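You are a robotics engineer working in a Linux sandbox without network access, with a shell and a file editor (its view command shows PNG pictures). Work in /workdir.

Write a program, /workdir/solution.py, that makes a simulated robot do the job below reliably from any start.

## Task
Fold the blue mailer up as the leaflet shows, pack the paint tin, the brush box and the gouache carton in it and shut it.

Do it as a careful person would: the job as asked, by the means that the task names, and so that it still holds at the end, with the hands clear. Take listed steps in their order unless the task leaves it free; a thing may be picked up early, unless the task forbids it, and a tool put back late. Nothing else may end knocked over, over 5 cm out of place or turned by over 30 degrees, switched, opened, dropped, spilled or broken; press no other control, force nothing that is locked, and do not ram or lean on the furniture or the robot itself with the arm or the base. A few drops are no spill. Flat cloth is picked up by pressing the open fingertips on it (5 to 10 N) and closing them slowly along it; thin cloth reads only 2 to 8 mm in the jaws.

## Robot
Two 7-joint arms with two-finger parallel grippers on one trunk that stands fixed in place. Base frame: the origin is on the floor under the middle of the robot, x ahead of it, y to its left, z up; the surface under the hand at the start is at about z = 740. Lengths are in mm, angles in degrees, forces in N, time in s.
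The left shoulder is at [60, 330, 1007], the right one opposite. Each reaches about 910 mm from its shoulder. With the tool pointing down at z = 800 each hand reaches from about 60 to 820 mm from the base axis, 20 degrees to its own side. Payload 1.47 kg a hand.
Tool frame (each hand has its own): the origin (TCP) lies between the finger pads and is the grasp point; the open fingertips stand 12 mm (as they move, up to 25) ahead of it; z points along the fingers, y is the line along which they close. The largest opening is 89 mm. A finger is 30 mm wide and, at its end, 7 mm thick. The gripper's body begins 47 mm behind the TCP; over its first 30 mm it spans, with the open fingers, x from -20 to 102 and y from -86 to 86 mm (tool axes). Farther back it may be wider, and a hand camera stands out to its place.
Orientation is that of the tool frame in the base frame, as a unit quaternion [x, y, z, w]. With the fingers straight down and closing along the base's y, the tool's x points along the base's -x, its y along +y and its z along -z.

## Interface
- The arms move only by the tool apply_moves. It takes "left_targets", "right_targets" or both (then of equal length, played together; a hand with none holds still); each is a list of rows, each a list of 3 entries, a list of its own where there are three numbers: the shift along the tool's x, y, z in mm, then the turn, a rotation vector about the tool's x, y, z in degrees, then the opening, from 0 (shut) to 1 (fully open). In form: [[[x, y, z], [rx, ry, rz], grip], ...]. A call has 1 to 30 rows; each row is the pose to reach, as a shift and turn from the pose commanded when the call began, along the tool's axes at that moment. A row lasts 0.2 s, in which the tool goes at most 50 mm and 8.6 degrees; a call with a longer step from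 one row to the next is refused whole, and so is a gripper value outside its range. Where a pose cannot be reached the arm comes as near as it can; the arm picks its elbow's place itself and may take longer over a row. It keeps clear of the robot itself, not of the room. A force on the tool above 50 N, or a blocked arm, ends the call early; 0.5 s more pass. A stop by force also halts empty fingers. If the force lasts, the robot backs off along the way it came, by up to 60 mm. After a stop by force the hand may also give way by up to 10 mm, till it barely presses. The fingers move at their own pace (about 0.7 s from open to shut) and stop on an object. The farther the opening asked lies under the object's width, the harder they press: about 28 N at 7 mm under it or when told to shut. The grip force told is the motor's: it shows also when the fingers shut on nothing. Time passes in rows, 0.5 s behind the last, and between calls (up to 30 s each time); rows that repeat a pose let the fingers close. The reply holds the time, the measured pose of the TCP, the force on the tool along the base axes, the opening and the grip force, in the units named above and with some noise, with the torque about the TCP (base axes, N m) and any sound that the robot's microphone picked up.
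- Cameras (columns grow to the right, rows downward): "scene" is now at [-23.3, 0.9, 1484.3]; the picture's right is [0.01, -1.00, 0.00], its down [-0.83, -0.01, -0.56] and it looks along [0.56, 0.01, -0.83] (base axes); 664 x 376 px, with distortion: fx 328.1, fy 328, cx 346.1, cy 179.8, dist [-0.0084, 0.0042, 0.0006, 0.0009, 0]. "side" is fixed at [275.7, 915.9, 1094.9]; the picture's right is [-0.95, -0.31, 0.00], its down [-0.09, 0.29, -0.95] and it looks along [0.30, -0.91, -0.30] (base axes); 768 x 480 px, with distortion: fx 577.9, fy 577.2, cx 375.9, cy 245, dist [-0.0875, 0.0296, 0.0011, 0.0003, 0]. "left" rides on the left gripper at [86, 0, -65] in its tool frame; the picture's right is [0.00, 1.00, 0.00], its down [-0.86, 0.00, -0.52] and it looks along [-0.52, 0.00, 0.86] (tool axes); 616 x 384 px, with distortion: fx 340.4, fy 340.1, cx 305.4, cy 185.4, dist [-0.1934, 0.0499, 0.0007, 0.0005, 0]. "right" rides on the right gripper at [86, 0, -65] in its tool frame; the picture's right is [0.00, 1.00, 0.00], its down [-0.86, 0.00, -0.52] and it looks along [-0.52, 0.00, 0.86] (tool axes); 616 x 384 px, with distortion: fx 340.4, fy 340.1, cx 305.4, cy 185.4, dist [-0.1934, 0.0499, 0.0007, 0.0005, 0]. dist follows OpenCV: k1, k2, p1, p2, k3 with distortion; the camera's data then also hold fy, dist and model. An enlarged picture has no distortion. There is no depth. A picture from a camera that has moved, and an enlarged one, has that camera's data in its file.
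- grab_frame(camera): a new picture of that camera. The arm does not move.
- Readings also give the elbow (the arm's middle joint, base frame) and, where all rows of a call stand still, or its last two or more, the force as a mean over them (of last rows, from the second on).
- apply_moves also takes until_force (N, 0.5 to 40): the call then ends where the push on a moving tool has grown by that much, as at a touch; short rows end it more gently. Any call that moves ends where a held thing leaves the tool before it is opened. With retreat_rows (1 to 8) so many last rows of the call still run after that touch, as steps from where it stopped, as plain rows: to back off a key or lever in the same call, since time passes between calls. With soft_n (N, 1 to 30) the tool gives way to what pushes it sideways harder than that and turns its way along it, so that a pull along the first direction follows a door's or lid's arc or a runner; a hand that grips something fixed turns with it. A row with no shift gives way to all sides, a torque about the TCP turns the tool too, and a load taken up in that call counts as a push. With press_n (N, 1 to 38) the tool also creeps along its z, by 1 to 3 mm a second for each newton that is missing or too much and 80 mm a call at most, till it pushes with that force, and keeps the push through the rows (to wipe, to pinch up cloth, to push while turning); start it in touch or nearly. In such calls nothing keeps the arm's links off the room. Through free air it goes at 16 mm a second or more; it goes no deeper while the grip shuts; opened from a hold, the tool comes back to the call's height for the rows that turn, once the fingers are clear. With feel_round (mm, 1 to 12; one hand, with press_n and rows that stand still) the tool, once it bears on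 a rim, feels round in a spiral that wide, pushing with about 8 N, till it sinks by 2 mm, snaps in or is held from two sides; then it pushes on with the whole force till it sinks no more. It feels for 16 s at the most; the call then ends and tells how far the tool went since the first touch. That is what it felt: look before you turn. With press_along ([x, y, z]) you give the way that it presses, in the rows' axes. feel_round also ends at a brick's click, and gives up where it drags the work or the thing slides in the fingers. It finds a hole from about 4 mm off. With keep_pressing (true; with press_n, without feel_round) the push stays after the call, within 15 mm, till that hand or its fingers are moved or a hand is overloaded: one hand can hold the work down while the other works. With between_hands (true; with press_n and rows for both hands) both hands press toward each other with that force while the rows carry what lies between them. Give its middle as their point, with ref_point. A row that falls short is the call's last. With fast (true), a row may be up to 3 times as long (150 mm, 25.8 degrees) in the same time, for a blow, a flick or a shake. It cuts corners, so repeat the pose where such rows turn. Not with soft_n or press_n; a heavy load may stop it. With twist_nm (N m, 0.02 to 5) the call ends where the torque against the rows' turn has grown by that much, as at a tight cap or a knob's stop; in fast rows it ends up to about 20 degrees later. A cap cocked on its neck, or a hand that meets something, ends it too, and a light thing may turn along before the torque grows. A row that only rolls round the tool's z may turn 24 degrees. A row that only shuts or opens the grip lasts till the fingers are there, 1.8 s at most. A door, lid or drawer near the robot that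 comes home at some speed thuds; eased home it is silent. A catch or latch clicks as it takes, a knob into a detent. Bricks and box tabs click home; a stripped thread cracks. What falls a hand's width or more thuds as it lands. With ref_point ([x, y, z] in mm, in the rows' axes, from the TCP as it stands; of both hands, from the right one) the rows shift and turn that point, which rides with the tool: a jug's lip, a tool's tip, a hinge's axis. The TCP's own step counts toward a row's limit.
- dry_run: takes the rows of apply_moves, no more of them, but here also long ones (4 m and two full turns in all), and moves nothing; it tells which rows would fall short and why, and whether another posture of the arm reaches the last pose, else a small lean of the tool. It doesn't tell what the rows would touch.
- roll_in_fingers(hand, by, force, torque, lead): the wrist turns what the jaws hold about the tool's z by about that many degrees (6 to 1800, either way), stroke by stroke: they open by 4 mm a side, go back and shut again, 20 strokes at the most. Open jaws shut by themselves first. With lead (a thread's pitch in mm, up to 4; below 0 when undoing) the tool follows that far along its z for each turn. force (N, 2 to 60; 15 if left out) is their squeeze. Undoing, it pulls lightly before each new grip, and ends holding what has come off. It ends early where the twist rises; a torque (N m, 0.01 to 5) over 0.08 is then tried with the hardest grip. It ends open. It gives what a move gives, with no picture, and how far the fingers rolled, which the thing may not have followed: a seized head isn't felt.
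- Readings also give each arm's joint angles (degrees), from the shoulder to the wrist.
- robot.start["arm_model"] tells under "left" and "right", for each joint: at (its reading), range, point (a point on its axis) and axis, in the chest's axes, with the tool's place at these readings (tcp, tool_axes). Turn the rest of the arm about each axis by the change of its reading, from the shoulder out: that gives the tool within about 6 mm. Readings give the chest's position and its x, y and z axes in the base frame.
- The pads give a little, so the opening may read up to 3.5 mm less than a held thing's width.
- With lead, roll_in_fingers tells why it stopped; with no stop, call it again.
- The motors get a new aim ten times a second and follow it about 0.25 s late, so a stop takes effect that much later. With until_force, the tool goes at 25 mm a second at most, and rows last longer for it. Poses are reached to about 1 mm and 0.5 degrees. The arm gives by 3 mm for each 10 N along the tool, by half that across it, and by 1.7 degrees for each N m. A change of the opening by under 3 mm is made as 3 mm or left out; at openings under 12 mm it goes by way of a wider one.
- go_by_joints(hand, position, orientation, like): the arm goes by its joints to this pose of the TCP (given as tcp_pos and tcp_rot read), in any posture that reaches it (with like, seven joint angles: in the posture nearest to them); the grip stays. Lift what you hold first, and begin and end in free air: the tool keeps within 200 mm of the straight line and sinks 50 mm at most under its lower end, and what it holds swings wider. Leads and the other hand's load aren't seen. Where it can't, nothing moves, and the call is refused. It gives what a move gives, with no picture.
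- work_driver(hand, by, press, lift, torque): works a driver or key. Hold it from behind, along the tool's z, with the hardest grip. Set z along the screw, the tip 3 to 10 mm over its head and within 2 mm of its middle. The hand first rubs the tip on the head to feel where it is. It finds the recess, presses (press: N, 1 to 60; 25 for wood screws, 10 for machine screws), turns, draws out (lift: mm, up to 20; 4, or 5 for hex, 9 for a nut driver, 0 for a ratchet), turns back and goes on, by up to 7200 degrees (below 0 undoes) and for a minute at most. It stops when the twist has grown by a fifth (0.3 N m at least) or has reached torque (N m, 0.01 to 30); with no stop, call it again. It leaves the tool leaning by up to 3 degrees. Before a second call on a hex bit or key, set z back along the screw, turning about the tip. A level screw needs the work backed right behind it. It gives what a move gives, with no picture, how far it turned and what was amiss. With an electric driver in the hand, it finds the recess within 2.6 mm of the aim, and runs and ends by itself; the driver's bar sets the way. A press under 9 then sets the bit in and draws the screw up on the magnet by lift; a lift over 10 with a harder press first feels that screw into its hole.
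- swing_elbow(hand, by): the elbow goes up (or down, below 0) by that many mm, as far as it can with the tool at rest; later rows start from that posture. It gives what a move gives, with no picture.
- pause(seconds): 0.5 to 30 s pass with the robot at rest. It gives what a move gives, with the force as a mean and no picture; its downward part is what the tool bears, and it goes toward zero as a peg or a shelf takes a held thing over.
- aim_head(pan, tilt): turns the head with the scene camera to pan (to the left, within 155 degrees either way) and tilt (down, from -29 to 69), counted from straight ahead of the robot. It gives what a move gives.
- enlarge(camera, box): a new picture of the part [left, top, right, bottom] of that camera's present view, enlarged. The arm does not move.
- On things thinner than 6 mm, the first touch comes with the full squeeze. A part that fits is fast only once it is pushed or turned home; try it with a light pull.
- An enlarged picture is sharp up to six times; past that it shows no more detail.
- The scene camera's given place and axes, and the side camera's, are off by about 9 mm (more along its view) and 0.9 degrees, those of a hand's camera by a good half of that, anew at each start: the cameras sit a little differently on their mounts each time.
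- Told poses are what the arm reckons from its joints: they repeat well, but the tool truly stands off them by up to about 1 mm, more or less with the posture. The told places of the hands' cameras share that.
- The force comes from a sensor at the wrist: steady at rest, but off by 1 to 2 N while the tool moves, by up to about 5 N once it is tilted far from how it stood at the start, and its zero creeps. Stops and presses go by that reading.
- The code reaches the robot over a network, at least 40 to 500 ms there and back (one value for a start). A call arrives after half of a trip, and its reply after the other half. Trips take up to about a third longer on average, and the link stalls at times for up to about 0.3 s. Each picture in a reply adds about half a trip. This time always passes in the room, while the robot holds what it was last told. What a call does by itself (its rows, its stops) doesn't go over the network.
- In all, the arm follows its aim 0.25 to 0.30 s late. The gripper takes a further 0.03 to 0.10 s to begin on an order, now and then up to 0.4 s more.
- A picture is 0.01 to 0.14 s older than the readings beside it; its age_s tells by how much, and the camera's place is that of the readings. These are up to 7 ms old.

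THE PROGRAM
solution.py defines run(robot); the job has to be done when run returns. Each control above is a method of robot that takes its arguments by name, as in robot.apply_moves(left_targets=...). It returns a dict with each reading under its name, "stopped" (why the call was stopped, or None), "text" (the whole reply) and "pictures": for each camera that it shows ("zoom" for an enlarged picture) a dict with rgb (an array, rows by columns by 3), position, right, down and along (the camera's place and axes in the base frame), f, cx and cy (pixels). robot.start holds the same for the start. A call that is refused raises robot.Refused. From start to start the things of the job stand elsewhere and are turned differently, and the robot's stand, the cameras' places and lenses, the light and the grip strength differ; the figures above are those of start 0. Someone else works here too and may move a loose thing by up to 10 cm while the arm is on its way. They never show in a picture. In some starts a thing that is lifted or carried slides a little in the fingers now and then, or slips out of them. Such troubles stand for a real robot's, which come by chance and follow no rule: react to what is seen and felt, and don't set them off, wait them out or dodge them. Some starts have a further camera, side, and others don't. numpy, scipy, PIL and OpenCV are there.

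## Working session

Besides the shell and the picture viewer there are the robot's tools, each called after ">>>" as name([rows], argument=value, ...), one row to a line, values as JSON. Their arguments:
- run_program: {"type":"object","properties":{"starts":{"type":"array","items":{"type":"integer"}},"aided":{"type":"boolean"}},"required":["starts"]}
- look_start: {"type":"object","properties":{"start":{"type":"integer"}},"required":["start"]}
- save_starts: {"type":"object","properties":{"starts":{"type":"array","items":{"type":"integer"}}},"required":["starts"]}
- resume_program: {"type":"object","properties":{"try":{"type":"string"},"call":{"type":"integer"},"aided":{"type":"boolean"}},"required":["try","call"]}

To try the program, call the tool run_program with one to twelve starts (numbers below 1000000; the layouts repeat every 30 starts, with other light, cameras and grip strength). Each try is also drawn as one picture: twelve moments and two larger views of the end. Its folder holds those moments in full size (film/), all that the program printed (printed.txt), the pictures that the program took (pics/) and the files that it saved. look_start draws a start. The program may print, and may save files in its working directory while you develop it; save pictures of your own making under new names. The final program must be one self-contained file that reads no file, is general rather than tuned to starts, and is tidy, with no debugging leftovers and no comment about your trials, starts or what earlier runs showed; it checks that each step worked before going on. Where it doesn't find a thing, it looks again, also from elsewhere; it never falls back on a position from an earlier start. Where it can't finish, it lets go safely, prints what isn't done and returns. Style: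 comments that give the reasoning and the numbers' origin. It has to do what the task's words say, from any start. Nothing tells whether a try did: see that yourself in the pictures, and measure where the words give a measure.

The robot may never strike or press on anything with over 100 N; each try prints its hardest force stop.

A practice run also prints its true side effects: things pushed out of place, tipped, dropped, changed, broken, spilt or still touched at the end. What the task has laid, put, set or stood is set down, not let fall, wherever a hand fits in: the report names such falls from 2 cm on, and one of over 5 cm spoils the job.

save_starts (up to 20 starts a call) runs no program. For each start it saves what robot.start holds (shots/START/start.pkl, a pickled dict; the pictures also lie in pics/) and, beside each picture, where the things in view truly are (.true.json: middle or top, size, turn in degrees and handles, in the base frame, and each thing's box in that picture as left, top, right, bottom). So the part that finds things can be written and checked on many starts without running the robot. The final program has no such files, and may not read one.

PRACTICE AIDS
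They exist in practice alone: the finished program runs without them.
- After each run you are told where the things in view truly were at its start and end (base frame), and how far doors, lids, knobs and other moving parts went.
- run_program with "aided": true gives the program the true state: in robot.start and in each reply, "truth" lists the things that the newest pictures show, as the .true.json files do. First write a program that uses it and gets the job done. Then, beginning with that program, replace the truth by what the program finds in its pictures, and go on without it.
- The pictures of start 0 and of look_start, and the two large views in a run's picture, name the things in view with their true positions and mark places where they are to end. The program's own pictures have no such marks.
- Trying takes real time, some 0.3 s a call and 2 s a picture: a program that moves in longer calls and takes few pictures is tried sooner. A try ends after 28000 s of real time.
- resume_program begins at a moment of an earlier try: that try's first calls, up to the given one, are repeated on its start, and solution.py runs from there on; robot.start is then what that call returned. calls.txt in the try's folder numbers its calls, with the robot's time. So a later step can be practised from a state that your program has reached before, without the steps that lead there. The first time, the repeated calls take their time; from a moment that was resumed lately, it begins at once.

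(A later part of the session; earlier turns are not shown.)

View /workdir/view/scenes0.png

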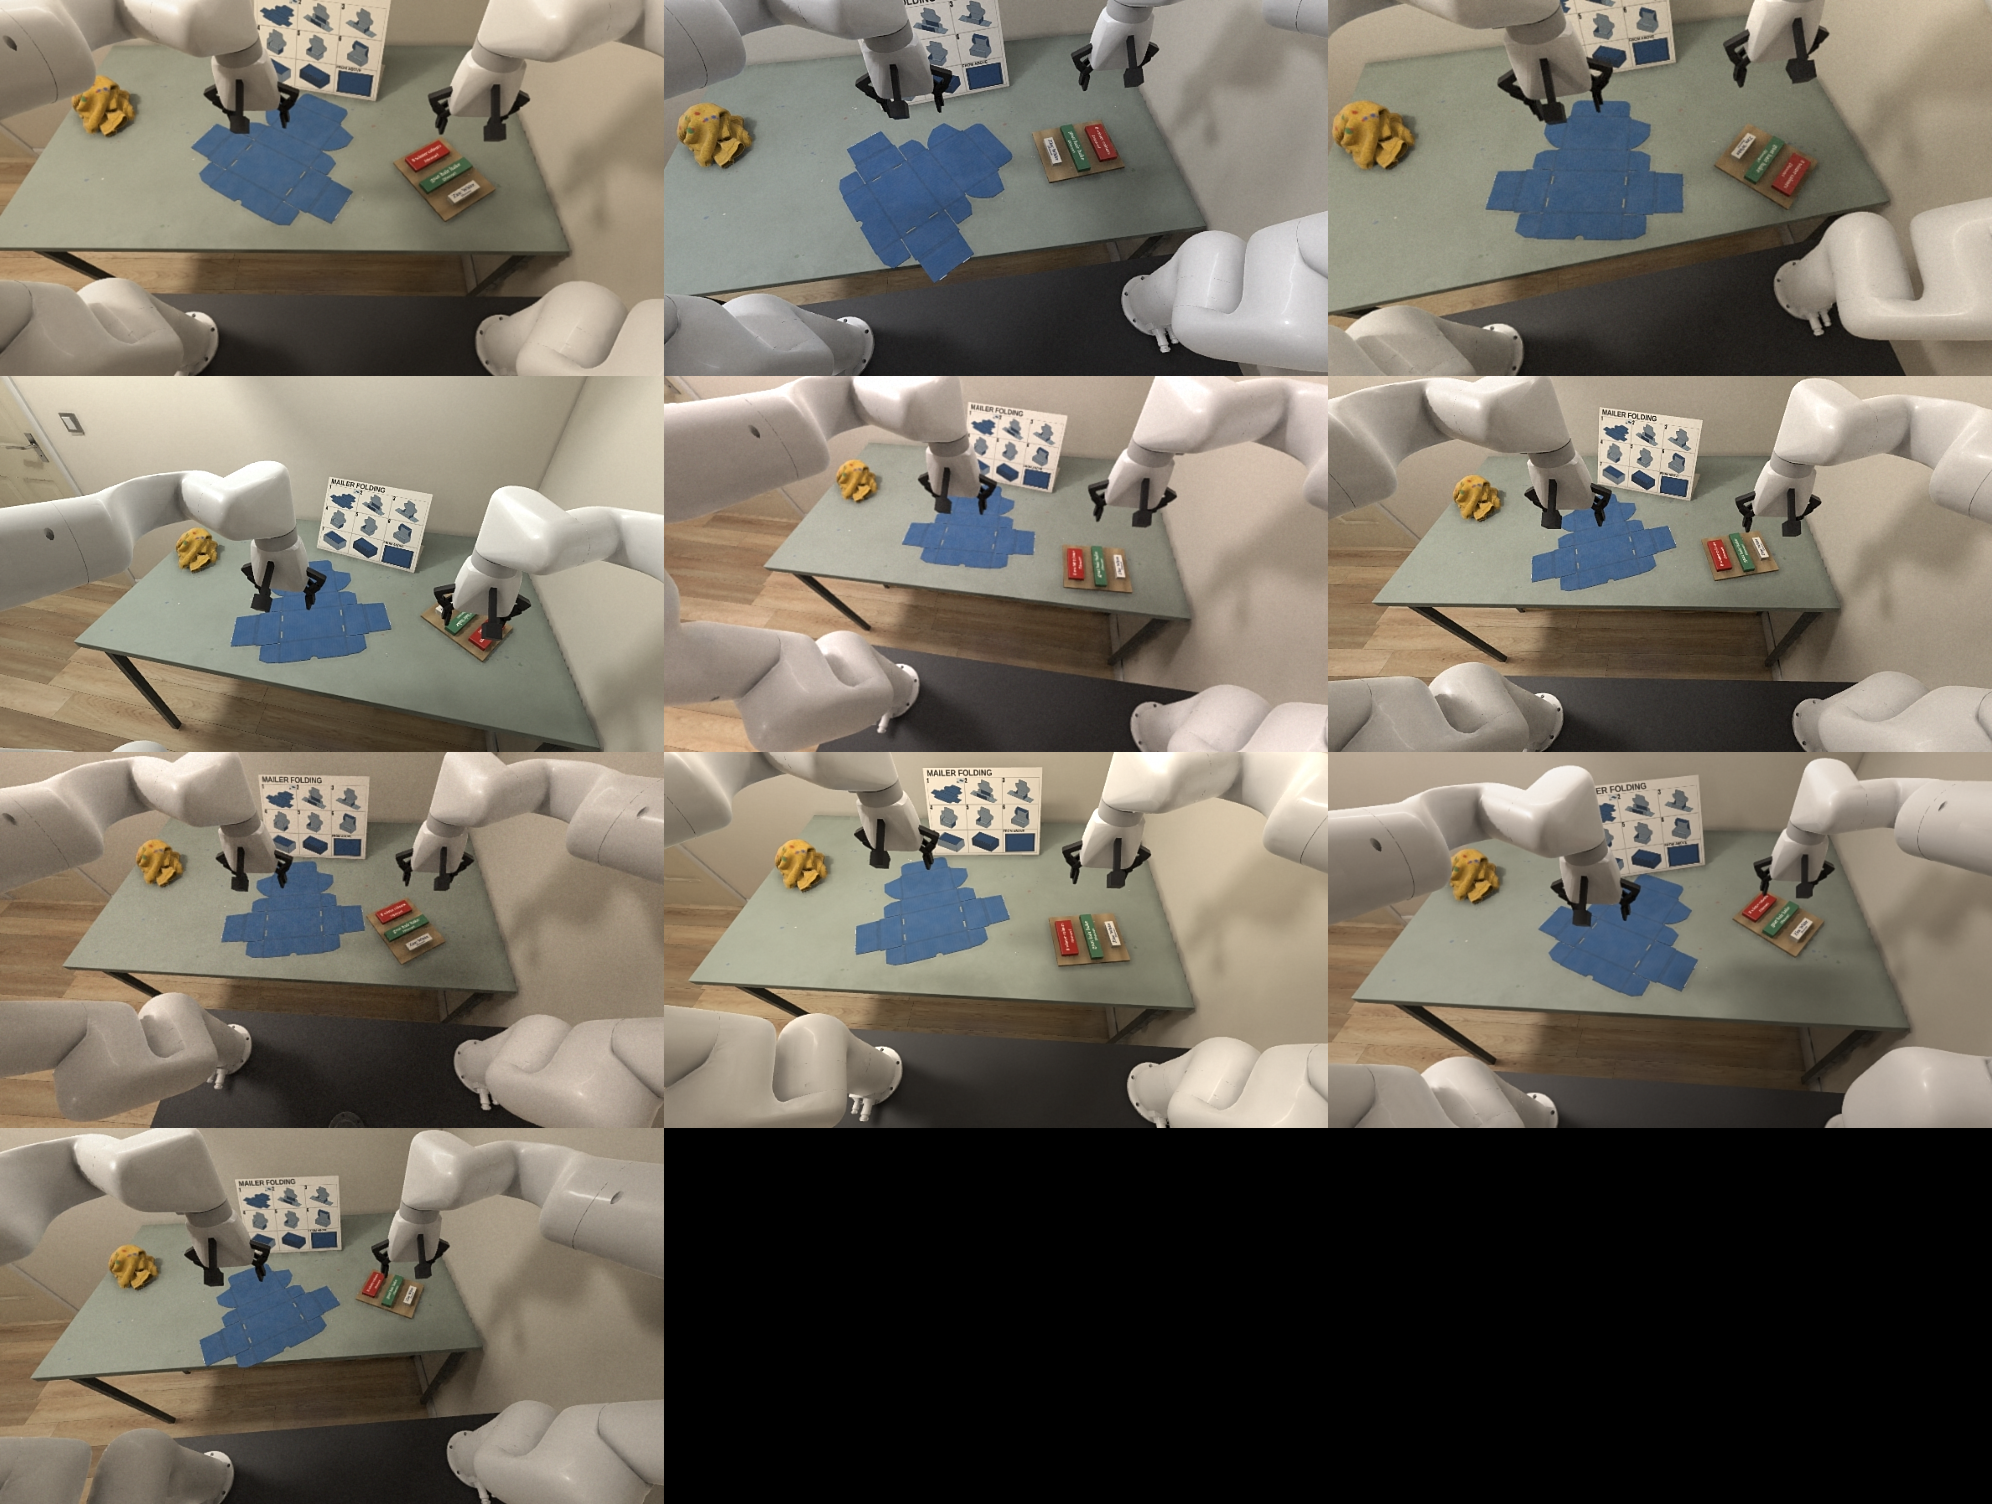

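View /workdir/view/leaf.png

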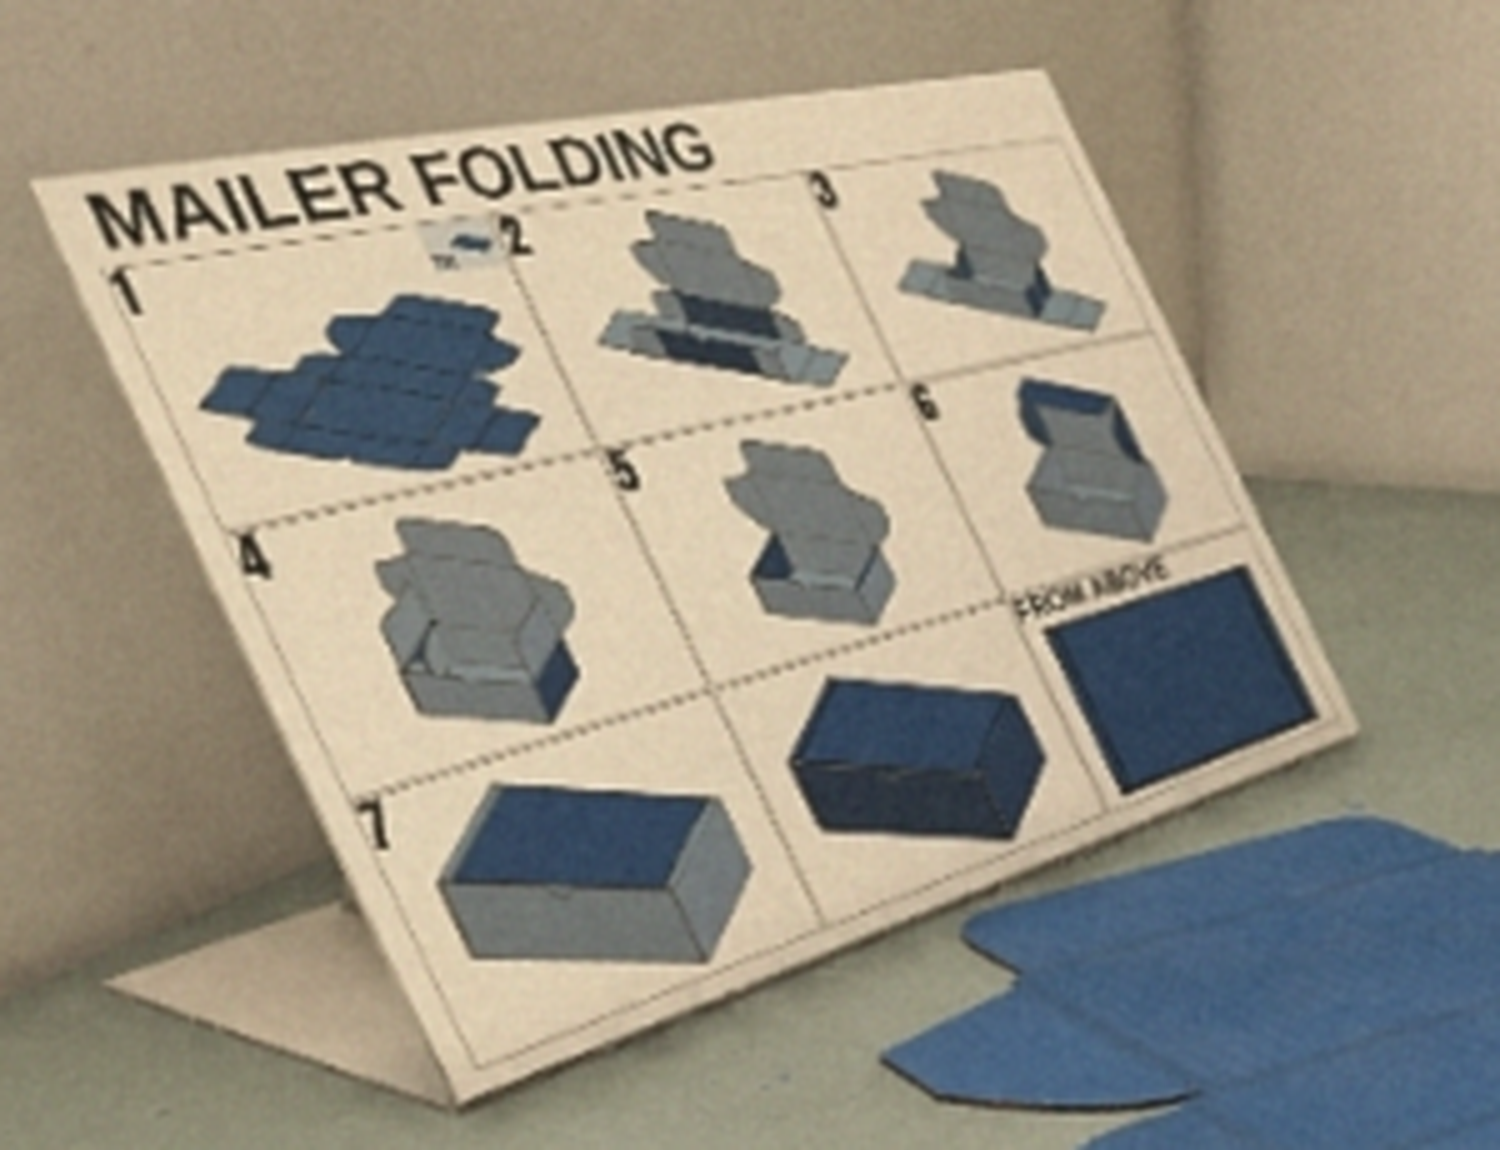

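```bash
cd /workdir; cat > solution.py <<'E'
import numpy as np, json, pickle
from PIL import Image
def run(robot):
    print(json.dumps(robot.start.get('truth')))
    print([a for a in dir(robot) if not a.startswith('_')])
    r=robot.enlarge(camera='side', box=[20,100,320,330])
    print(r['text']); print({k:{a:(b.shape if a=='rgb' else b) for a,b in v.items()} for k,v in r['pictures'].items()})
    r=robot.enlarge(camera='side', box=[60,130,190,220])
    r=robot.enlarge(camera='side', box=[170,260,520,420])
    r=robot.enlarge(camera='left', box=[120,0,530,330])
    r=robot.apply_moves(left_targets=[[[0,0,-10],[0,0,0],1]])
    print(r['text']); print(r.keys()); print(list(r['pictures']))
    print(json.dumps(r.get('truth')))
    r=robot.dry_run(left_targets=[[[0,0,250],[0,0,0],1],[[-600,0,250],[0,0,0],1]])
    print(r)
E
```

```text
(no output)
```

>>> run_program(starts=[0], aided=true)

```text
start 0: the program ran to its end; ended at 3 s after 6 calls; force stops 0; side effects: none; picture: runs/003_start0/film.png
truly, at the start (base frame, mm): blue mailer middle [510.0, 226.0, 741.0], turned -120.0 degrees; paint tin middle [546.0, -226.0, 757.0], turned -57.0 degrees; blue mailer inside top [514.0, 224.0, 743.0], turned -120.0 degrees; brush box middle [480.0, -268.0, 757.0], turned -57.0 degrees; gouache carton middle [424.0, -304.0, 757.0], turned -57.0 degrees; blue mailer right front ear middle [365.0, 163.0, 741.0], turned to -0.0 degrees (shut 90.0, open 0.0); blue mailer right outer wall middle [441.0, 107.0, 741.0], turned to 0.0 degrees (shut 90.0, open 0.0); blue mailer right wall top middle [422.0, 74.0, 741.0], turned to 0.0 degrees (shut 90.0, open 0.0); blue mailer front wall middle [427.0, 274.0, 741.0], turned to 0.0 degrees (shut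 90.0, open 0.0); goods board middle [487.0, -264.0, 744.0], turned -57.0 degrees; blue mailer right inner wall middle [404.0, 42.0, 741.0], turned to 0.0 degrees (shut 90.0, open 0.0); blue mailer right back ear middle [529.0, 69.0, 741.0], turned to 0.0 degrees (shut 90.0, open 0.0); blue mailer back wall middle [594.0, 178.0, 741.0], turned to -0.0 degrees (shut 90.0, open 0.0); blue mailer left front ear middle [492.0, 384.0, 741.0], turned to -0.0 degrees (shut 90.0, open 0.0); blue mailer left outer wall middle [579.0, 346.0, 741.0], turned to 0.0 degrees (shut 90.0, open 0.0); blue mailer right lid wing middle [617.0, 29.0, 741.0], turned to 0.0 degrees (shut 90.0, open 0.0)
truly, at the end (base frame, mm): blue mailer middle [510.0, 226.0, 741.0], turned -120.0 degrees; paint tin middle [546.0, -226.0, 757.0], turned -57.0 degrees; blue mailer inside top [514.0, 224.0, 743.0], turned -120.0 degrees; brush box middle [480.0, -268.0, 757.0], turned -57.0 degrees; gouache carton middle [424.0, -304.0, 757.0], turned -57.0 degrees; blue mailer right front ear middle [365.0, 163.0, 741.0], turned to -0.0 degrees (shut 90.0, open 0.0); blue mailer right outer wall middle [441.0, 107.0, 741.0], turned to 0.0 degrees (shut 90.0, open 0.0); goods board middle [487.0, -264.0, 744.0], turned -57.0 degrees; blue mailer right wall top middle [422.0, 74.0, 741.0], turned to 0.0 degrees (shut 90.0, open 0.0); blue mailer front wall middle [427.0, 274.0, 741.0], turned to 0.0 degrees (shut 90.0, open 0.0); blue mailer right inner wall middle [404.0, 42.0, 741.0], turned to 0.0 degrees (shut 90.0, open 0.0); blue mailer right back ear middle [529.0, 69.0, 741.0], turned to 0.0 degrees (shut 90.0, open 0.0); blue mailer back wall middle [594.0, 178.0, 741.0], turned to -0.0 degrees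 (shut 90.0, open 0.0); blue mailer left front ear middle [492.0, 384.0, 741.0], turned to -0.0 degrees (shut 90.0, open 0.0); blue mailer left outer wall middle [579.0, 346.0, 741.0], turned to 0.0 degrees (shut 90.0, open 0.0); blue mailer right lid wing middle [617.0, 29.0, 741.0], turned to 0.0 degrees (shut 90.0, open 0.0)
truly, parts that move: blue mailer right front ear turns from 90 (shut) to 0 (open) degrees: -0 at the start, -0 to -0 on the way, -0 at the end; blue mailer right outer wall turns from 90 (shut) to 0 (open) degrees: 0 at the start, 0 to 0 on the way, 0 at the end; blue mailer right wall top turns from 90 (shut) to 0 (open) degrees: 0 at the start, 0 to 0 on the way, 0 at the end; blue mailer front wall turns from 90 (shut) to 0 (open) degrees: 0 at the start, 0 to 0 on the way, 0 at the end; blue mailer right inner wall turns from 90 (shut) to 0 (open) degrees: 0 at the start, 0 to 0 on the way, 0 at the end; blue mailer right back ear turns from 90 (shut) to 0 (open) degrees: 0 at the start, 0 to 0 on the way, 0 at the end; blue mailer back wall turns from 90 (shut) to 0 (open) degrees: -0 at the start, -0 to -0 on the way, -0 at the end; blue mailer left front ear turns from 90 (shut) to 0 (open) degrees: -0 at the start, -0 to -0 on the way, -0 at the end
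0.0}, {'name': 'brush box', 'centre': [480.0, -268.0, 757.0], 'size': [160.0, 36.0, 16.0], 'yaw': -57.0, 'tilt': 0, 'foot_top_z': [749.0, 765.0]}, {'name': 'gouache carton', 'centre': [424.0, -304.0, 757.0], 'size': [90.0, 26.0, 17.0], 'yaw': -57.0, 'tilt': 0, 'foot_top_z': [749.0, 766.0]}, {'name': 'blue mailer right front ear', 'centre': [365.0, 163.0, 741.0], 'handles': [[357.0, 142.0, 741.0]], 'moves': 'turns', 'axis': [-0.87, 0.5, 0.0], 'pivot': [377.0, 188.0, 741.0], 'now': -0.0, 'shut_open': [90.0, 0.0]}, {'name': 'blue mailer right outer wall', 'centre': [441.0, 107.0, 741.0], 'moves': 'turns', 'axis': [-0.87, 0.5, 0.0], 'pivot': [459.0, 137.0, 741.0], 'now': 0.0, 'shut_open': [90.0, 0.0]}, {'name': 'goods board', 'centre': [487.0, -264.0, 744.0], 'size': [180.0, 220.0, 9.0], 'yaw': -57.0, 'tilt': 0, 'foot_top_z': [740.0, 749.0]}, {'name': 'blue mailer right wall top', 'centre': [422.0, 74.0, 741.0], 'moves': 'turns', 'axis': [-0.87, 0.5, 0.0], 'pivot': [424.0, 77.0, 741.0], 'now': 0.0, 'shut_open': [90.0, 0.0]}, {'name': 'blue mailer front wall', 'centre': [427.0, 274.0, 741.0], 'moves': 'turns', 'axis': [0.5, 0.87, 0.0], 'pivot': [457.0, 257.0, 741.0], 'now': 0.0, 'shut_open': [90.0, 0.0]}, {'name': 'blue mailer right inner wall', 'centre': [404.0, 42.0, 741.0], 'handles': [[391.0, 19.0, 741.0]], 'moves': 'turns', 'axis': [-0.87, 0.5, 0.0], 'pivot': [421.0, 71.0, 741.0], 'now': 0.0, 'shut_open': [90.0, 0.0]}, {'name': 'blue mailer right back ear', 'centre': [529.0, 69.0, 741.0], 'handles': [[514.0, 52.0, 741.0]], 'moves': 'turns', 'axis': [-0.87, 0.5, 0.0], 'pivot': [544.0, 92.0, 741.0], 'now': 0.0, 'shut_open': [90.0, 0.0]}, {'name': 'blue mailer back wall', 'centre': [594.0, 178.0, 741.0], 'moves': 'turns', 'axis': [-0.5, -0.87, 0.0], 'pivot': [564.0, 196.0,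 741.0], 'now': -0.0, 'shut_open': [90.0, 0.0]}, {'name': 'blue mailer left front ear', 'centre': [492.0, 384.0, 741.0], 'handles': [[506.0, 401.0, 741.0]], 'moves': 'turns', 'axis': [0.87, -0.5, 0.0], 'pivot': [476.0, 361.0, 741.0], 'now': -0.0, 'shut_open': [90.0, 0.0]}, {'name': 'blue mailer left outer wall', 'centre': [579.0, 346.0, 741.0], 'moves': 'turns', 'axis': [0.87, -0.5, 0.0], 'pivot': [562.0, 316.0, 741.0], 'now': 0.0, 'shut_open': [90.0, 0.0]}, {'name': 'blue mailer right lid wing', 'centre': [617.0, 29.0, 741.0], 'handles': [[614.0, 0.0, 741.0]], 'moves': 'turns', 'axis': [-0.87, 0.5, 0.0], 'pivot': [628.0, 52.0, 741.0], 'now': 0.0, 'shut_open': [90.0, 0.0]}], 'pictures': {}}
```

```bash
cd /workdir; ls -R runs/003_start0; cat runs/003_start0/calls.txt; cut -c1-1500 runs/003_start0/printed.txt | tail -n +2
```

```text
runs/003_start0:
calls.txt
film
film.png
pics
printed.txt
solution.py

runs/003_start0/film:
00_0s.png
01_0s.png
02_0s.png
03_0s.png
04_0s.png
05_0s.png
06_3s.png
07_3s.png
08_3s.png
09_3s.png
10_3s.png
11_3s.png

runs/003_start0/pics:
000_left.json
000_left.png
000_right.json
000_right.png
000_scene.json
000_scene.png
000_side.json
000_side.png
001_zoom.json
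001_zoom.png
002_zoom.json
002_zoom.png
003_zoom.json
003_zoom.png
004_zoom.json
004_zoom.png
1 0.2 s enlarge
2 0.5 s enlarge
3 0.9 s enlarge
4 1.2 s enlarge
5 2.4 s apply_moves
6 2.6 s dry_run
['Refused', 'start']
2.01 times; it has an f, cx and cy of its own
{'zoom': {'position': array([ 275.7,  915.9, 1094.9]), 'right': array([-0.9505, -0.3107,  0.    ]), 'down': array([-0.0933,  0.2852, -0.9539]), 'along': array([ 0.2964, -0.9067, -0.3001]), 'f': 1163.0, 'cx': 811.7, 'cy': 303.6, 'age_s': 0.104, 'rgb': (480, 768, 3)}}
time_s: 2.4
left_tcp_pos: [429.9, 172.9, 1034.9]
left_tcp_rot: [-0.001, 1.0, 0.0, 0.002]
left_force: [-0.1, -0.1, 0.1]
left_moment: [0.01, -0.02, -0.01]
left_opening: 88.8
left_grip_force: 0.0
left_joint angles: [39.3, -15.6, -14.3, 121.3, -4.0, 73.7, -153.3]
left_elbow: [45.0, 359.0, 1303.1]
right_tcp_pos: [403.8, -225.7, 1037.4]
right_tcp_rot: [0.0, 1.0, 0.0, 0.0]
right_force: [-0.1, 0.0, 0.0]
right_moment: [0.0, -0.01, 0.0]
right_opening: 88.8
right_grip_force: 0.1
right_joint angles: [47.5, -26.2, -25.1, 127.9, -11.1, 76.4, -152.7]
right_elbow: [18.2, -409.0, 1291.0]
left joints allow a turn about the tool's z of: [20.0, -340.0]
chest position: [0.1, -0.2, 1006.9]
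chest axes: [[1.0, 0.0, 0.0], [0.0, 1.0, 0.0], [0.0, 0.0, 1.0]]
head pan, tilt: [0.7, 55.6]
dict_keys(['stopped', 'text', 'time_s', 'left_tcp_pos', 'left_tcp_rot', 'left_force', 'left_moment', 'left_opening', 'left_grip_force', 'left_joint angles', 'left_elbow', 'right_tcp_pos', 'right_tcp_rot', 'right_force', 'right_moment', 'right_opening', 'right_grip_force', 'right_joint angles', 'right_elbow', "left joints allow a turn about the tool's z of", 'chest position', 'chest axes', 'head pan, tilt', 'truth', 'pictures'])
[]
[{"name": "blue mailer", "centre": [510.0, 226.0, 741.0], "size": [206.0, 123.0, 3.0], "yaw": -120.0, "tilt": 0, "foot_top_z": [740.0, 743.0]}, {"name": "paint tin", "centre": [546.0, -226.0, 757.0], "size": [125.0, 52.0, 16.0], "yaw": -57.0, "tilt": 0, "foot_top_z": [749.0, 765.0]}, {"name": "blue mailer inside", "top": [514.0, 224.0, 743.0], "size": [162.0, 96.0], "yaw": -120.0}, {"name": "brush box", "centre": [480.0, -268.0, 757.0], "size": [160.0, 36.0, 16.0], "yaw": -57.0, "tilt": 0, "foot_top_z": [749.0, 765.0]}, {"name": "gouache carton", "centre": [424.0, -304.0, 757.0], "size": [90.0, 26.0, 17.0], "yaw": -57.0, "tilt": 0, "foot_top_z": [749.0, 766.0]}, {"name": "blue mailer right front ear", "centre": [365.0, 163.0, 741.0], "handles": [[357.0, 142.0, 741.0]], "moves": "turns", "axis": [-0.87, 0.5, 0.0], "pivot": [377.0, 188.0, 741.0], "now": -0.0, "shut_open": [90.0, 0.0]}, {"name": "blue mailer right outer wall", "centre": [441.0, 107.0, 741.0], "moves": "turns", "axis": [-0.87, 0.5, 0.0], "pivot": [459.0, 137.0, 741.0], "now": 0.0, "shut_open": [90.0, 0.0]}, {"name": "goods board", "centre": [487.0, -264.0, 744.0], "size": [180.0, 220.0, 9.0], "yaw": -57.0, "tilt": 0, "foot_top_z": [740.0, 749.0]}, {"name": "blue mailer right wall top", "centre":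 [422.0, 74.0, 741.0], "moves": "turns", "axis": [-0.87, 0.5, 0.0], "pivot": [424.0, 77.0, 741.0], "now": 0.0, "shut_open": [90.0, 0.0]}, {"name": "blue mailer front wall", "centre": [427.0, 274.0, 741.0], "moves": "turns"
{'stopped': None, 'text': 'left hand would fall short: row 2 (row 2: the arm is stretched; short by 262.0 mm and 0.0 degrees; no clear posture reaches the last pose from here)', 'left hand would fall short': 'row 2 (row 2: the arm is stretched; short by 262.0 mm and 0.0 degrees; no clear posture reaches the last pose from here)', 'truth': [{'name': 'blue mailer', 'centre': [510.0, 226.0, 741.0], 'size': [206.0, 123.0, 3.0], 'yaw': -120.0, 'tilt': 0, 'foot_top_z': [740.0, 743.0]}, {'name': 'paint tin', 'centre': [546.0, -226.0, 757.0], 'size': [125.0, 52.0, 16.0], 'yaw': -57.0, 'tilt': 0, 'foot_top_z': [749.0, 765.0]}, {'name': 'blue mailer inside', 'top': [514.0, 224.0, 743.0], 'size': [162.0, 96.0], 'yaw': -120.0}, {'name': 'brush box', 'centre': [480.0, -268.0, 757.0], 'size': [160.0, 36.0, 16.0], 'yaw': -57.0, 'tilt': 0, 'foot_top_z': [749.0, 765.0]}, {'name': 'gouache carton', 'centre': [424.0, -304.0, 757.0], 'size': [90.0, 26.0, 17.0], 'yaw': -57.0, 'tilt': 0, 'foot_top_z': [749.0, 766.0]}, {'name': 'blue mailer right front ear', 'centre': [365.0, 163.0, 741.0], 'handles': [[357.0, 142.0, 741.0]], 'moves': 'turns', 'axis': [-0.87, 0.5, 0.0], 'pivot': [377.0, 188.0, 741.0], 'now': -0.0, 'shut_open': [90.0, 0.0]}, {'name': 'blue mailer right outer wall', 'centre': [441.0, 107.0, 741.0], 'moves': 'turns', 'axis': [-0.87, 0.5, 0.0], 'pivot': [459.0, 137.0, 741.0], 'now': 0.0, 'shut_open': [90.0, 0.0]}, {'name': 'goods board', 'centre': [487.0, -264.0, 744.0], 'size': [180.0
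```

View /workdir/runs/003_start0/pics/001_zoom.png

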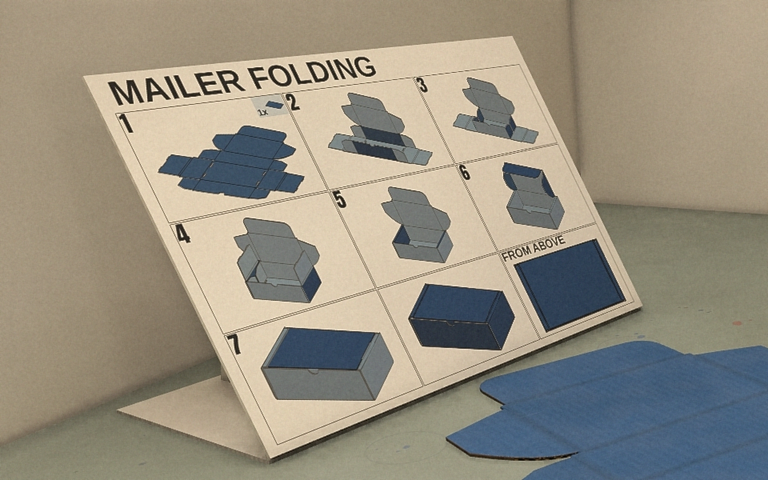

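View /workdir/runs/003_start0/pics/002_zoom.png

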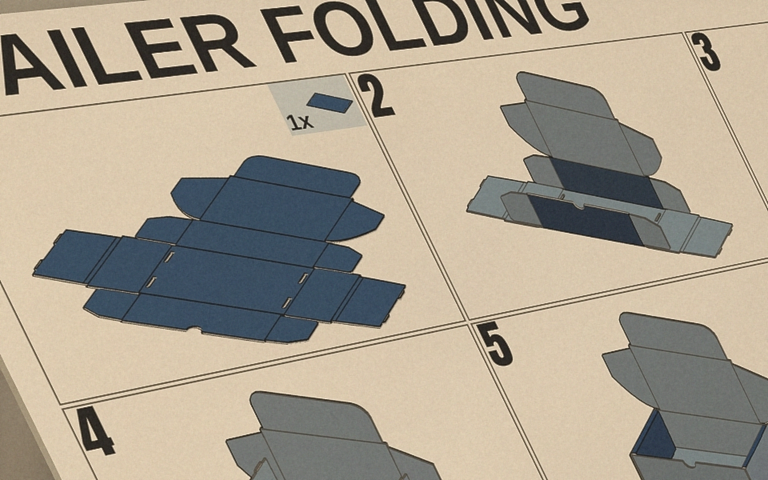

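View /workdir/runs/003_start0/pics/003_zoom.png

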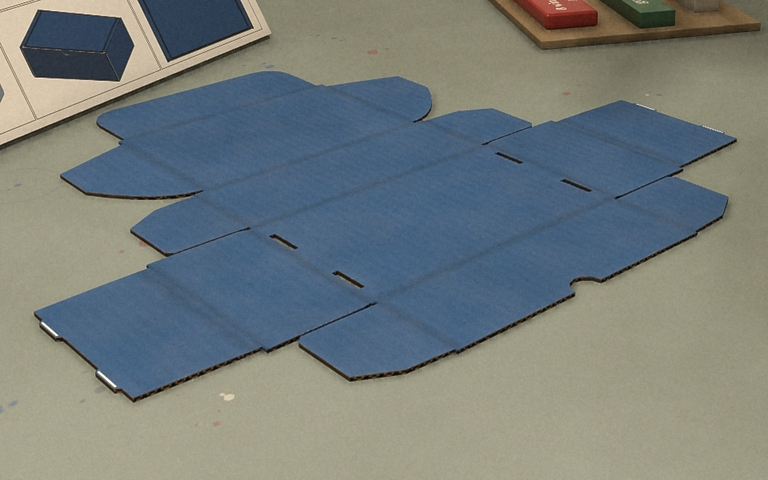

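View /workdir/runs/003_start0/film.png

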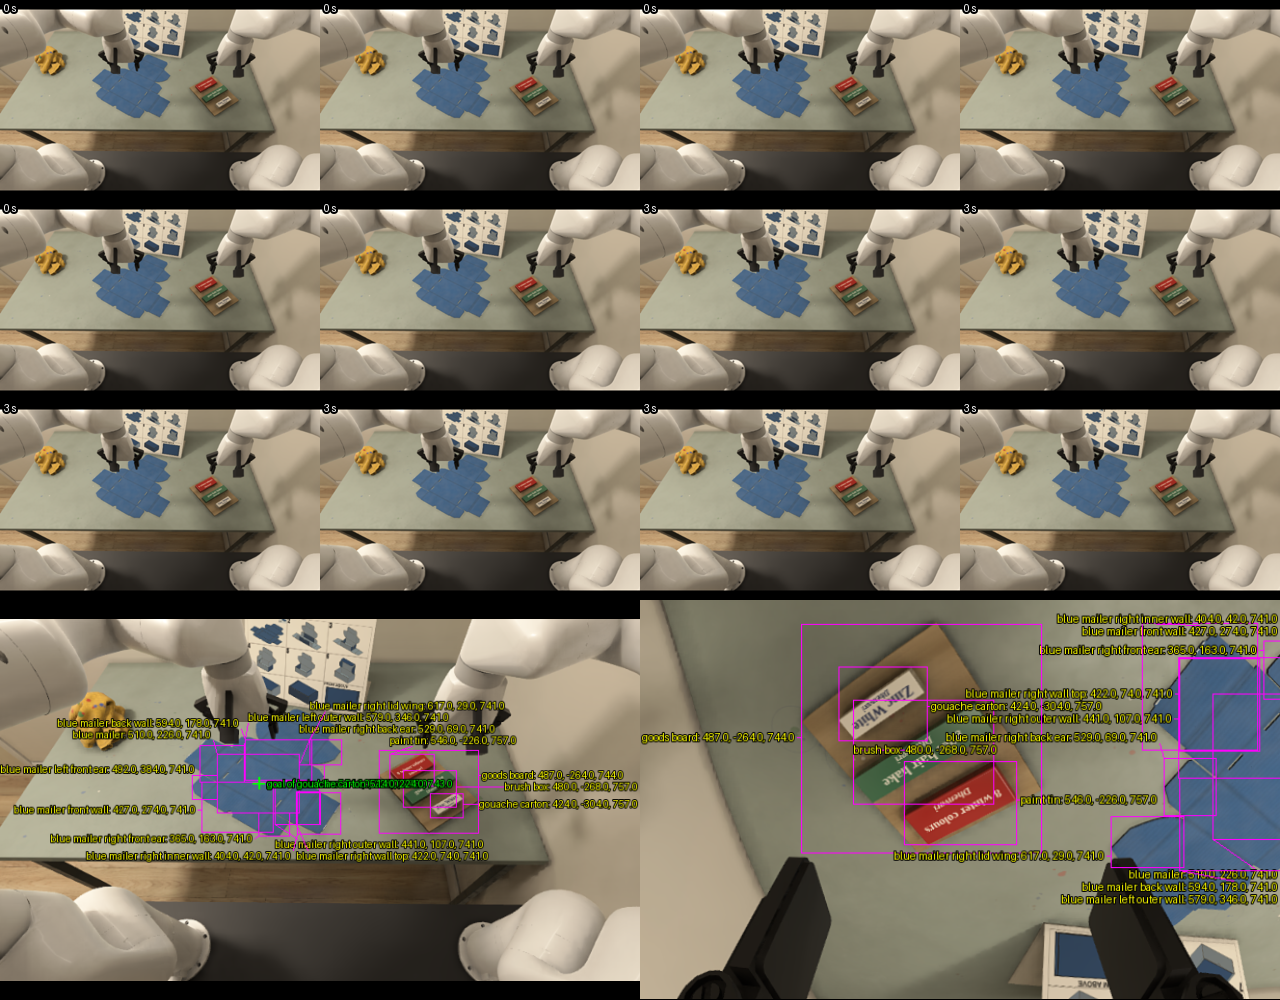

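```bash
cd /workdir; cat > dev/base.py <<'E'
import numpy as np, json, pickle, math, cv2
from scipy.spatial.transform import Rotation as Rot
from PIL import Image
np.set_printoptions(precision=1, suppress=True, linewidth=160)
HANDS=('left','right')
def unit(v):
    v=np.asarray(v,float); return v/np.linalg.norm(v)
def rot(axis,deg): return Rot.from_rotvec(unit(axis)*np.radians(deg)).as_matrix()
def frame(z,x):
    z=unit(z); x=np.asarray(x,float); x=unit(x-z*(x@z)); return np.column_stack([x,np.cross(z,x),z])
def rv(R): return np.degrees(Rot.from_matrix(R).as_rotvec())
class Bot:
    def __init__(s,robot):
        s.r=robot; s.last=robot.start; s.cmd={}; s.grip={}
        for h in HANDS:
            s.sync(h); s.grip[h]=min(1,s.last[h+'_opening']/88.8)
    def pose(s,h): return np.array(s.last[h+'_tcp_pos'],float),Rot.from_quat(s.last[h+'_tcp_rot']).as_matrix()
    def sync(s,h): s.cmd[h]=s.pose(h)
    def force(s,h): return np.array(s.last[h+'_force'])
    def rows(s,h,way,step,turn):
        p,R=s.cmd[h]; g=s.grip[h]; out=[]
        for w in way:
            q=p if w[0] is None else np.asarray(w[0],float); Q=R if w[1] is None else w[1]
            if len(w)>2 and w[2] is not None: g=w[2]
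            d=Rot.from_matrix(R.T@Q).as_rotvec()
            n=max(1,math.ceil(np.linalg.norm(q-p)/step-1e-6),math.ceil(np.degrees(np.linalg.norm(d))/turn-1e-6))
            out.append([n,p,R,q,d,g]); p,R=q,Q
        return out
    def move(s,left=None,right=None,step=40,turn=8,**kw):
        W={h:w for h,w in zip(HANDS,(left,right)) if w is not None}
        S={h:s.rows(h,w,step,turn) for h,w in W.items()}
        m=max(len(x) for x in S.values()); P={h:[] for h in S}
        for i in range(m):
            n=max(x[i][0] for x in S.values() if i<len(x))
            for h,x in S.items():
                if i<len(x):
                    _,p,R,q,d,g=x[i]
                    P[h]+=[(p+(q-p)*k/n,R@Rot.from_rotvec(d*k/n).as_matrix(),g) for k in range(1,n+1)]
                else: P[h]+=[P[h][-1]]*n
        N=len(next(iter(P.values())))
        for a in range(0,N,30):
            args={}
            for h in P:
                p0,R0=s.cmd[h]
                args[h+'_targets']=[[[float(x) for x in R0.T@(p-p0)],[float(x) for x in rv(R0.T@R)],float(g)] for p,R,g in P[h][a:a+30]]
            s.last=s.r.apply_moves(**args,**kw)
            for h in P:
                p,R,g=P[h][min(a+30,N)-1]; s.cmd[h]=(p,R); s.grip[h]=g
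            if s.last['stopped'] or 'press_n' in kw or 'soft_n' in kw:
                if s.last['stopped']: print('   STOP',s.last['stopped'])
                for h in P: s.sync(h)
                if s.last['stopped']: break
            for k in s.last:
                if 'short' in k or 'sound' in k or 'hear' in k: print('   NOTE',k,s.last[k])
        return s.last
    def go(s,h,*way,**kw): return s.move(**{h:list(way)},**kw)
    def joints(s,h,p,R,like=None):
        kw={} if like is None else {'like':[float(x) for x in like]}
        s.last=s.r.go_by_joints(hand=h,position=[float(x) for x in p],orientation=[float(x) for x in Rot.from_matrix(R).as_quat()],**kw)
        s.cmd[h]=(np.array(p,float),R)
    def truth(s): return {t['name'].replace('blue mailer ',''):t for t in s.last.get('truth',[])}
    def angles(s):
        T=s.truth(); m=T.get('blue mailer')
        ab=lambda n:''.join(w[0] for w in n.split()).upper()
        return ' '.join(f"{ab(n)}={t['now']:.0f}" for n,t in T.items() if 'now' in t)+(f" | {m['centre']} {m['yaw']} t{m['tilt']}" if m else '')
    def zoom(s,cam,P,half):
        c=s.r.start['pictures'].get(cam) if cam in('side',) and cam in s.r.start.get('pictures',{}) else None
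        if c is None: c=s.r.grab_frame(camera=cam)['pictures'][cam]
        d=np.asarray(P,float)-c['position']; z=d@c['along']; x=c['cx']+c['f']*(d@c['right'])/z; y=c['cy']+c['f']*(d@c['down'])/z
        H,W=c['rgb'].shape[:2]; w=min(half*c['f']/z,W/2); hh=w*H/W
        x=np.clip(x,w,W-w); y=np.clip(y,hh,H-hh)
        r=s.r.enlarge(camera=cam,box=[int(x-w),int(y-hh),int(x+w),int(y+hh)]); return r['pictures']['zoom']
DOWN=np.array([0,0,-1.]); UP=-DOWN
E
cat > dev/mk.sh <<'E'
#!/bin/bash
cd /workdir; cat dev/base.py "$@" > solution.py
E
chmod +x dev/mk.sh
cat > dev/e1.py <<'E'
def run(robot):
    b=Bot(robot)
    R=frame(DOWN,[-1,0,0])
    # gripper portraits against the side camera
    c=robot.start['pictures']['side']
    P=c['position']+c['along']*560+np.array([0,0,10.])
    a=unit([c['along'][0],c['along'][1],0])
    for xd in (-a, np.cross(UP,-a)*-1):
        Rr=frame(DOWN,xd)
        b.joints('left',P,Rr)
        for g in (1,0.5,0):
            b.go('left',(P,Rr,g),(P,Rr,g),(P,Rr,g),(P,Rr,g))
            print(g,b.pose('left'),b.last['left_opening'],b.last['left_joint angles'])
            b.zoom('side',P+[0,0,50],160)
        b.zoom('side',P+[0,0,10],70)
    # straight-down camera views of the blank
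    th=np.radians(31.2)
    Rr=frame([-np.sin(th),0,-np.cos(th)],[-1,0,0])
    b.joints('left',[520,200,1080],R)
    for cam in ([540,200,1130],[480,80,960],[600,330,960],[700,120,960],[430,280,960],[560,160,960]):
        p=np.array(cam)-Rr@[86,0,-65]
        b.go('left',(p,Rr,1)); r=robot.grab_frame(camera='left'); print(b.pose('left')[0],r['pictures']['left']['along'])
        print([t['name'] for t in r['truth']])
E
dev/mk.sh dev/e1.py
```

```text
(no output)
```

>>> run_program(starts=[0], aided=true)

```text
start 0: the program ran to its end; ended at 41 s after 29 calls; force stops 0; side effects: none; picture: runs/004_start0/film.png
truly, at the start (base frame, mm): blue mailer middle [510.0, 226.0, 741.0], turned -120.0 degrees; paint tin middle [546.0, -226.0, 757.0], turned -57.0 degrees; blue mailer inside top [514.0, 224.0, 743.0], turned -120.0 degrees; brush box middle [480.0, -268.0, 757.0], turned -57.0 degrees; gouache carton middle [424.0, -304.0, 757.0], turned -57.0 degrees; blue mailer right front ear middle [365.0, 163.0, 741.0], turned to -0.0 degrees (shut 90.0, open 0.0); blue mailer right outer wall middle [441.0, 107.0, 741.0], turned to 0.0 degrees (shut 90.0, open 0.0); blue mailer right wall top middle [422.0, 74.0, 741.0], turned to 0.0 degrees (shut 90.0, open 0.0); blue mailer front wall middle [427.0, 274.0, 741.0], turned to 0.0 degrees (shut 90.0, open 0.0); goods board middle [487.0, -264.0, 744.0], turned -57.0 degrees; blue mailer right inner wall middle [404.0, 42.0, 741.0], turned to 0.0 degrees (shut 90.0, open 0.0); blue mailer right back ear middle [529.0, 69.0, 741.0], turned to 0.0 degrees (shut 90.0, open 0.0); blue mailer back wall middle [594.0, 178.0, 741.0], turned to -0.0 degrees (shut 90.0, open 0.0); blue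 mailer left front ear middle [492.0, 384.0, 741.0], turned to -0.0 degrees (shut 90.0, open 0.0); blue mailer left outer wall middle [579.0, 346.0, 741.0], turned to 0.0 degrees (shut 90.0, open 0.0); blue mailer right lid wing middle [617.0, 29.0, 741.0], turned to 0.0 degrees (shut 90.0, open 0.0)
truly, at the end (base frame, mm): blue mailer middle [510.0, 226.0, 741.0], turned -120.0 degrees; paint tin middle [546.0, -226.0, 757.0], turned -57.0 degrees; blue mailer inside top [514.0, 224.0, 743.0], turned -120.0 degrees; brush box middle [480.0, -268.0, 757.0], turned -57.0 degrees; gouache carton middle [424.0, -304.0, 757.0], turned -57.0 degrees; blue mailer left front ear middle [492.0, 384.0, 741.0], turned to -0.0 degrees (shut 90.0, open 0.0); blue mailer left outer wall middle [579.0, 346.0, 741.0], turned to 0.0 degrees (shut 90.0, open 0.0); blue mailer left wall top middle [598.0, 379.0, 741.0], turned to 0.0 degrees (shut 90.0, open 0.0); blue mailer front wall middle [427.0, 274.0, 741.0], turned to 0.0 degrees (shut 90.0, open 0.0); blue mailer left inner wall middle [617.0, 411.0, 741.0], turned to 0.0 degrees (shut 90.0, open 0.0); blue mailer left back ear middle [656.0, 290.0, 741.0], turned to 0.0 degrees (shut 90.0, open 0.0); blue mailer back wall middle [594.0, 178.0, 741.0], turned to -0.0 degrees (shut 90.0, open 0.0); blue mailer right front ear middle [365.0, 163.0, 741.0], turned to -0.0 degrees (shut 90.0, open 0.0); blue mailer right outer wall middle [441.0, 107.0, 741.0], turned to 0.0 degrees (shut 90.0, open 0.0); blue mailer left lid wing middle [735.0, 233.0, 741.0], turned to 0.0 degrees (shut 90.0, open 0.0); goods board middle [487.0, -264.0, 744.0], turned -57.0 degrees
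truly, parts that move: blue mailer right front ear turns from 90 (shut) to 0 (open) degrees: -0 at the start, -0 to -0 on the way, -0 at the end; blue mailer right outer wall turns from 90 (shut) to 0 (open) degrees: 0 at the start, 0 to 0 on the way, 0 at the end; blue mailer right wall top turns from 90 (shut) to 0 (open) degrees: 0 at the start, 0 to 0 on the way, 0 at the end; blue mailer front wall turns from 90 (shut) to 0 (open) degrees: 0 at the start, 0 to 0 on the way, 0 at the end; blue mailer right inner wall turns from 90 (shut) to 0 (open) degrees: 0 at the start, 0 to 0 on the way, 0 at the end; blue mailer right back ear turns from 90 (shut) to 0 (open) degrees: 0 at the start, 0 to 0 on the way, 0 at the end; blue mailer back wall turns from 90 (shut) to 0 (open) degrees: -0 at the start, -0 to -0 on the way, -0 at the end; blue mailer left front ear turns from 90 (shut) to 0 (open) degrees: -0 at the start, -0 to -0 on the way, -0 at the end
1033.8] [ 0. -0. -1.]
['blue mailer', 'paint tin', 'blue mailer inside', 'brush box', 'gouache carton', 'blue mailer back wall', 'goods board', 'blue mailer left back ear', 'blue mailer lid', 'blue mailer right back ear', 'blue mailer left outer wall', 'blue mailer right outer wall', 'blue mailer left lid wing', 'blue mailer front wall', 'blue mailer right lid wing', 'blue mailer left wall top']
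[521.5  80.1 861.4] [ 0. -0. -1.]
['blue mailer', 'paint tin', 'blue mailer inside', 'brush box', 'gouache carton', 'blue mailer right back ear', 'blue mailer right outer wall', 'blue mailer right wall top', 'blue mailer right lid wing', 'blue mailer back wall', 'blue mailer right inner wall', 'blue mailer lid', 'blue mailer right front ear', 'blue mailer front wall', 'blue mailer tuck flap', 'blue mailer left back ear']
[642.3 329.7 865.4] [ 0.  0. -1.]
['blue mailer', 'paint tin', 'blue mailer inside', 'brush box', 'gouache carton', 'blue mailer left back ear', 'blue mailer left outer wall', 'blue mailer left wall top', 'blue mailer left inner wall', 'blue mailer left lid wing', 'blue mailer back wall', 'blue mailer left front ear', 'blue mailer lid', 'blue mailer front wall', 'blue mailer tuck flap', 'goods board']
[643.4 321.2 864.9] [ 0.  0. -1.]
['blue mailer', 'paint tin', 'blue mailer inside', 'brush box', 'gouache carton', 'blue mailer left back ear', 'blue mailer left outer wall', 'blue mailer left wall top', 'blue mailer left inner wall', 'blue mailer left lid wing', 'blue mailer back wall', 'blue mailer left front ear', 'blue mailer lid', 'blue mailer front wall', 'blue mailer tuck flap', 'blue mailer right back ear']
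[372.8 481.2 855.7] [ 0. -0. -1.]
['blue mailer', 'paint tin', 'blue mailer inside', 'brush box', 'gouache carton', 'blue mailer left front ear', 'blue mailer front wall', 'blue mailer left outer wall', 'blue mailer left wall top', 'blue mailer left inner wall', 'goods board', 'blue mailer right front ear', 'blue mailer left back ear', 'blue mailer back wall', 'blue mailer right outer wall', 'blue mailer right inner wall']
[503.2 361.3 859.4] [ 0.  0. -1.]
['blue mailer', 'paint tin', 'blue mailer inside', 'brush box', 'gouache carton', 'blue mailer left front ear', 'blue mailer left outer wall', 'blue mailer left wall top', 'blue mailer front wall', 'blue mailer left inner wall', 'blue mailer left back ear', 'blue mailer back wall', 'blue mailer right front ear', 'blue mailer right outer wall', 'blue mailer left lid wing', 'goods board']
```

```bash
cd /workdir; grep -v "^\['blue" runs/004_start0/printed.txt | cut -c1-250 | grep -v '^  *\[' ; ls runs/004_start0/pics | grep png | tr '\n' ' '; cat > dev/mont.py <<'E'
import sys,glob
from PIL import Image, ImageDraw
# mont.py out cols width files...
out,cols,w=sys.argv[1],int(sys.argv[2]),int(sys.argv[3]); fs=sys.argv[4:]
h=int(w*0.625); rows=(len(fs)+cols-1)//cols
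W=Image.new('RGB',(w*cols,h*rows))
for i,f in enumerate(fs):
    im=Image.open(f).convert('RGB'); s=min(w/im.width,h/im.height); im=im.resize((int(im.width*s),int(im.height*s)),Image.LANCZOS)
    ImageDraw.Draw(im).text((3,3),f.split('/')[-1][:-4],fill=(255,255,0))
    W.paste(im,(w*(i%cols),h*(i//cols)))
W.save(out)
E
python3 dev/mont.py view/m.png 3 600 runs/004_start0/pics/*zoom.png
```

```text
1 (array([441.8, 407.6, 936.8]), array([[-0.3,  1. , -0. ],
0.5 (array([441.8, 407.6, 936.8]), array([[-0.3,  1. , -0. ],
0 (array([441.8, 407.7, 936.8]), array([[-0.3,  1. , -0. ],
1 (array([441.6, 408.3, 936.5]), array([[ 1. ,  0.3, -0. ],
0.5 (array([441.6, 408.3, 936.6]), array([[ 1. ,  0.3, -0. ],
0 (array([441.6, 408.3, 936.5]), array([[ 1. ,  0.3, -0. ],
[ 575.7  200.6 1033.8] [ 0. -0. -1.]
[521.5  80.1 861.4] [ 0. -0. -1.]
[642.3 329.7 865.4] [ 0.  0. -1.]
[643.4 321.2 864.9] [ 0.  0. -1.]
[372.8 481.2 855.7] [ 0. -0. -1.]
[503.2 361.3 859.4] [ 0.  0. -1.]
000_left.png 000_right.png 000_scene.png 000_side.png 004_zoom.png 006_zoom.png 009_zoom.png 010_zoom.png 014_zoom.png 016_zoom.png 018_zoom.png 019_zoom.png 024_left.png 026_left.png 029_left.png 031_left.png 034_left.png 036_left.png 
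```

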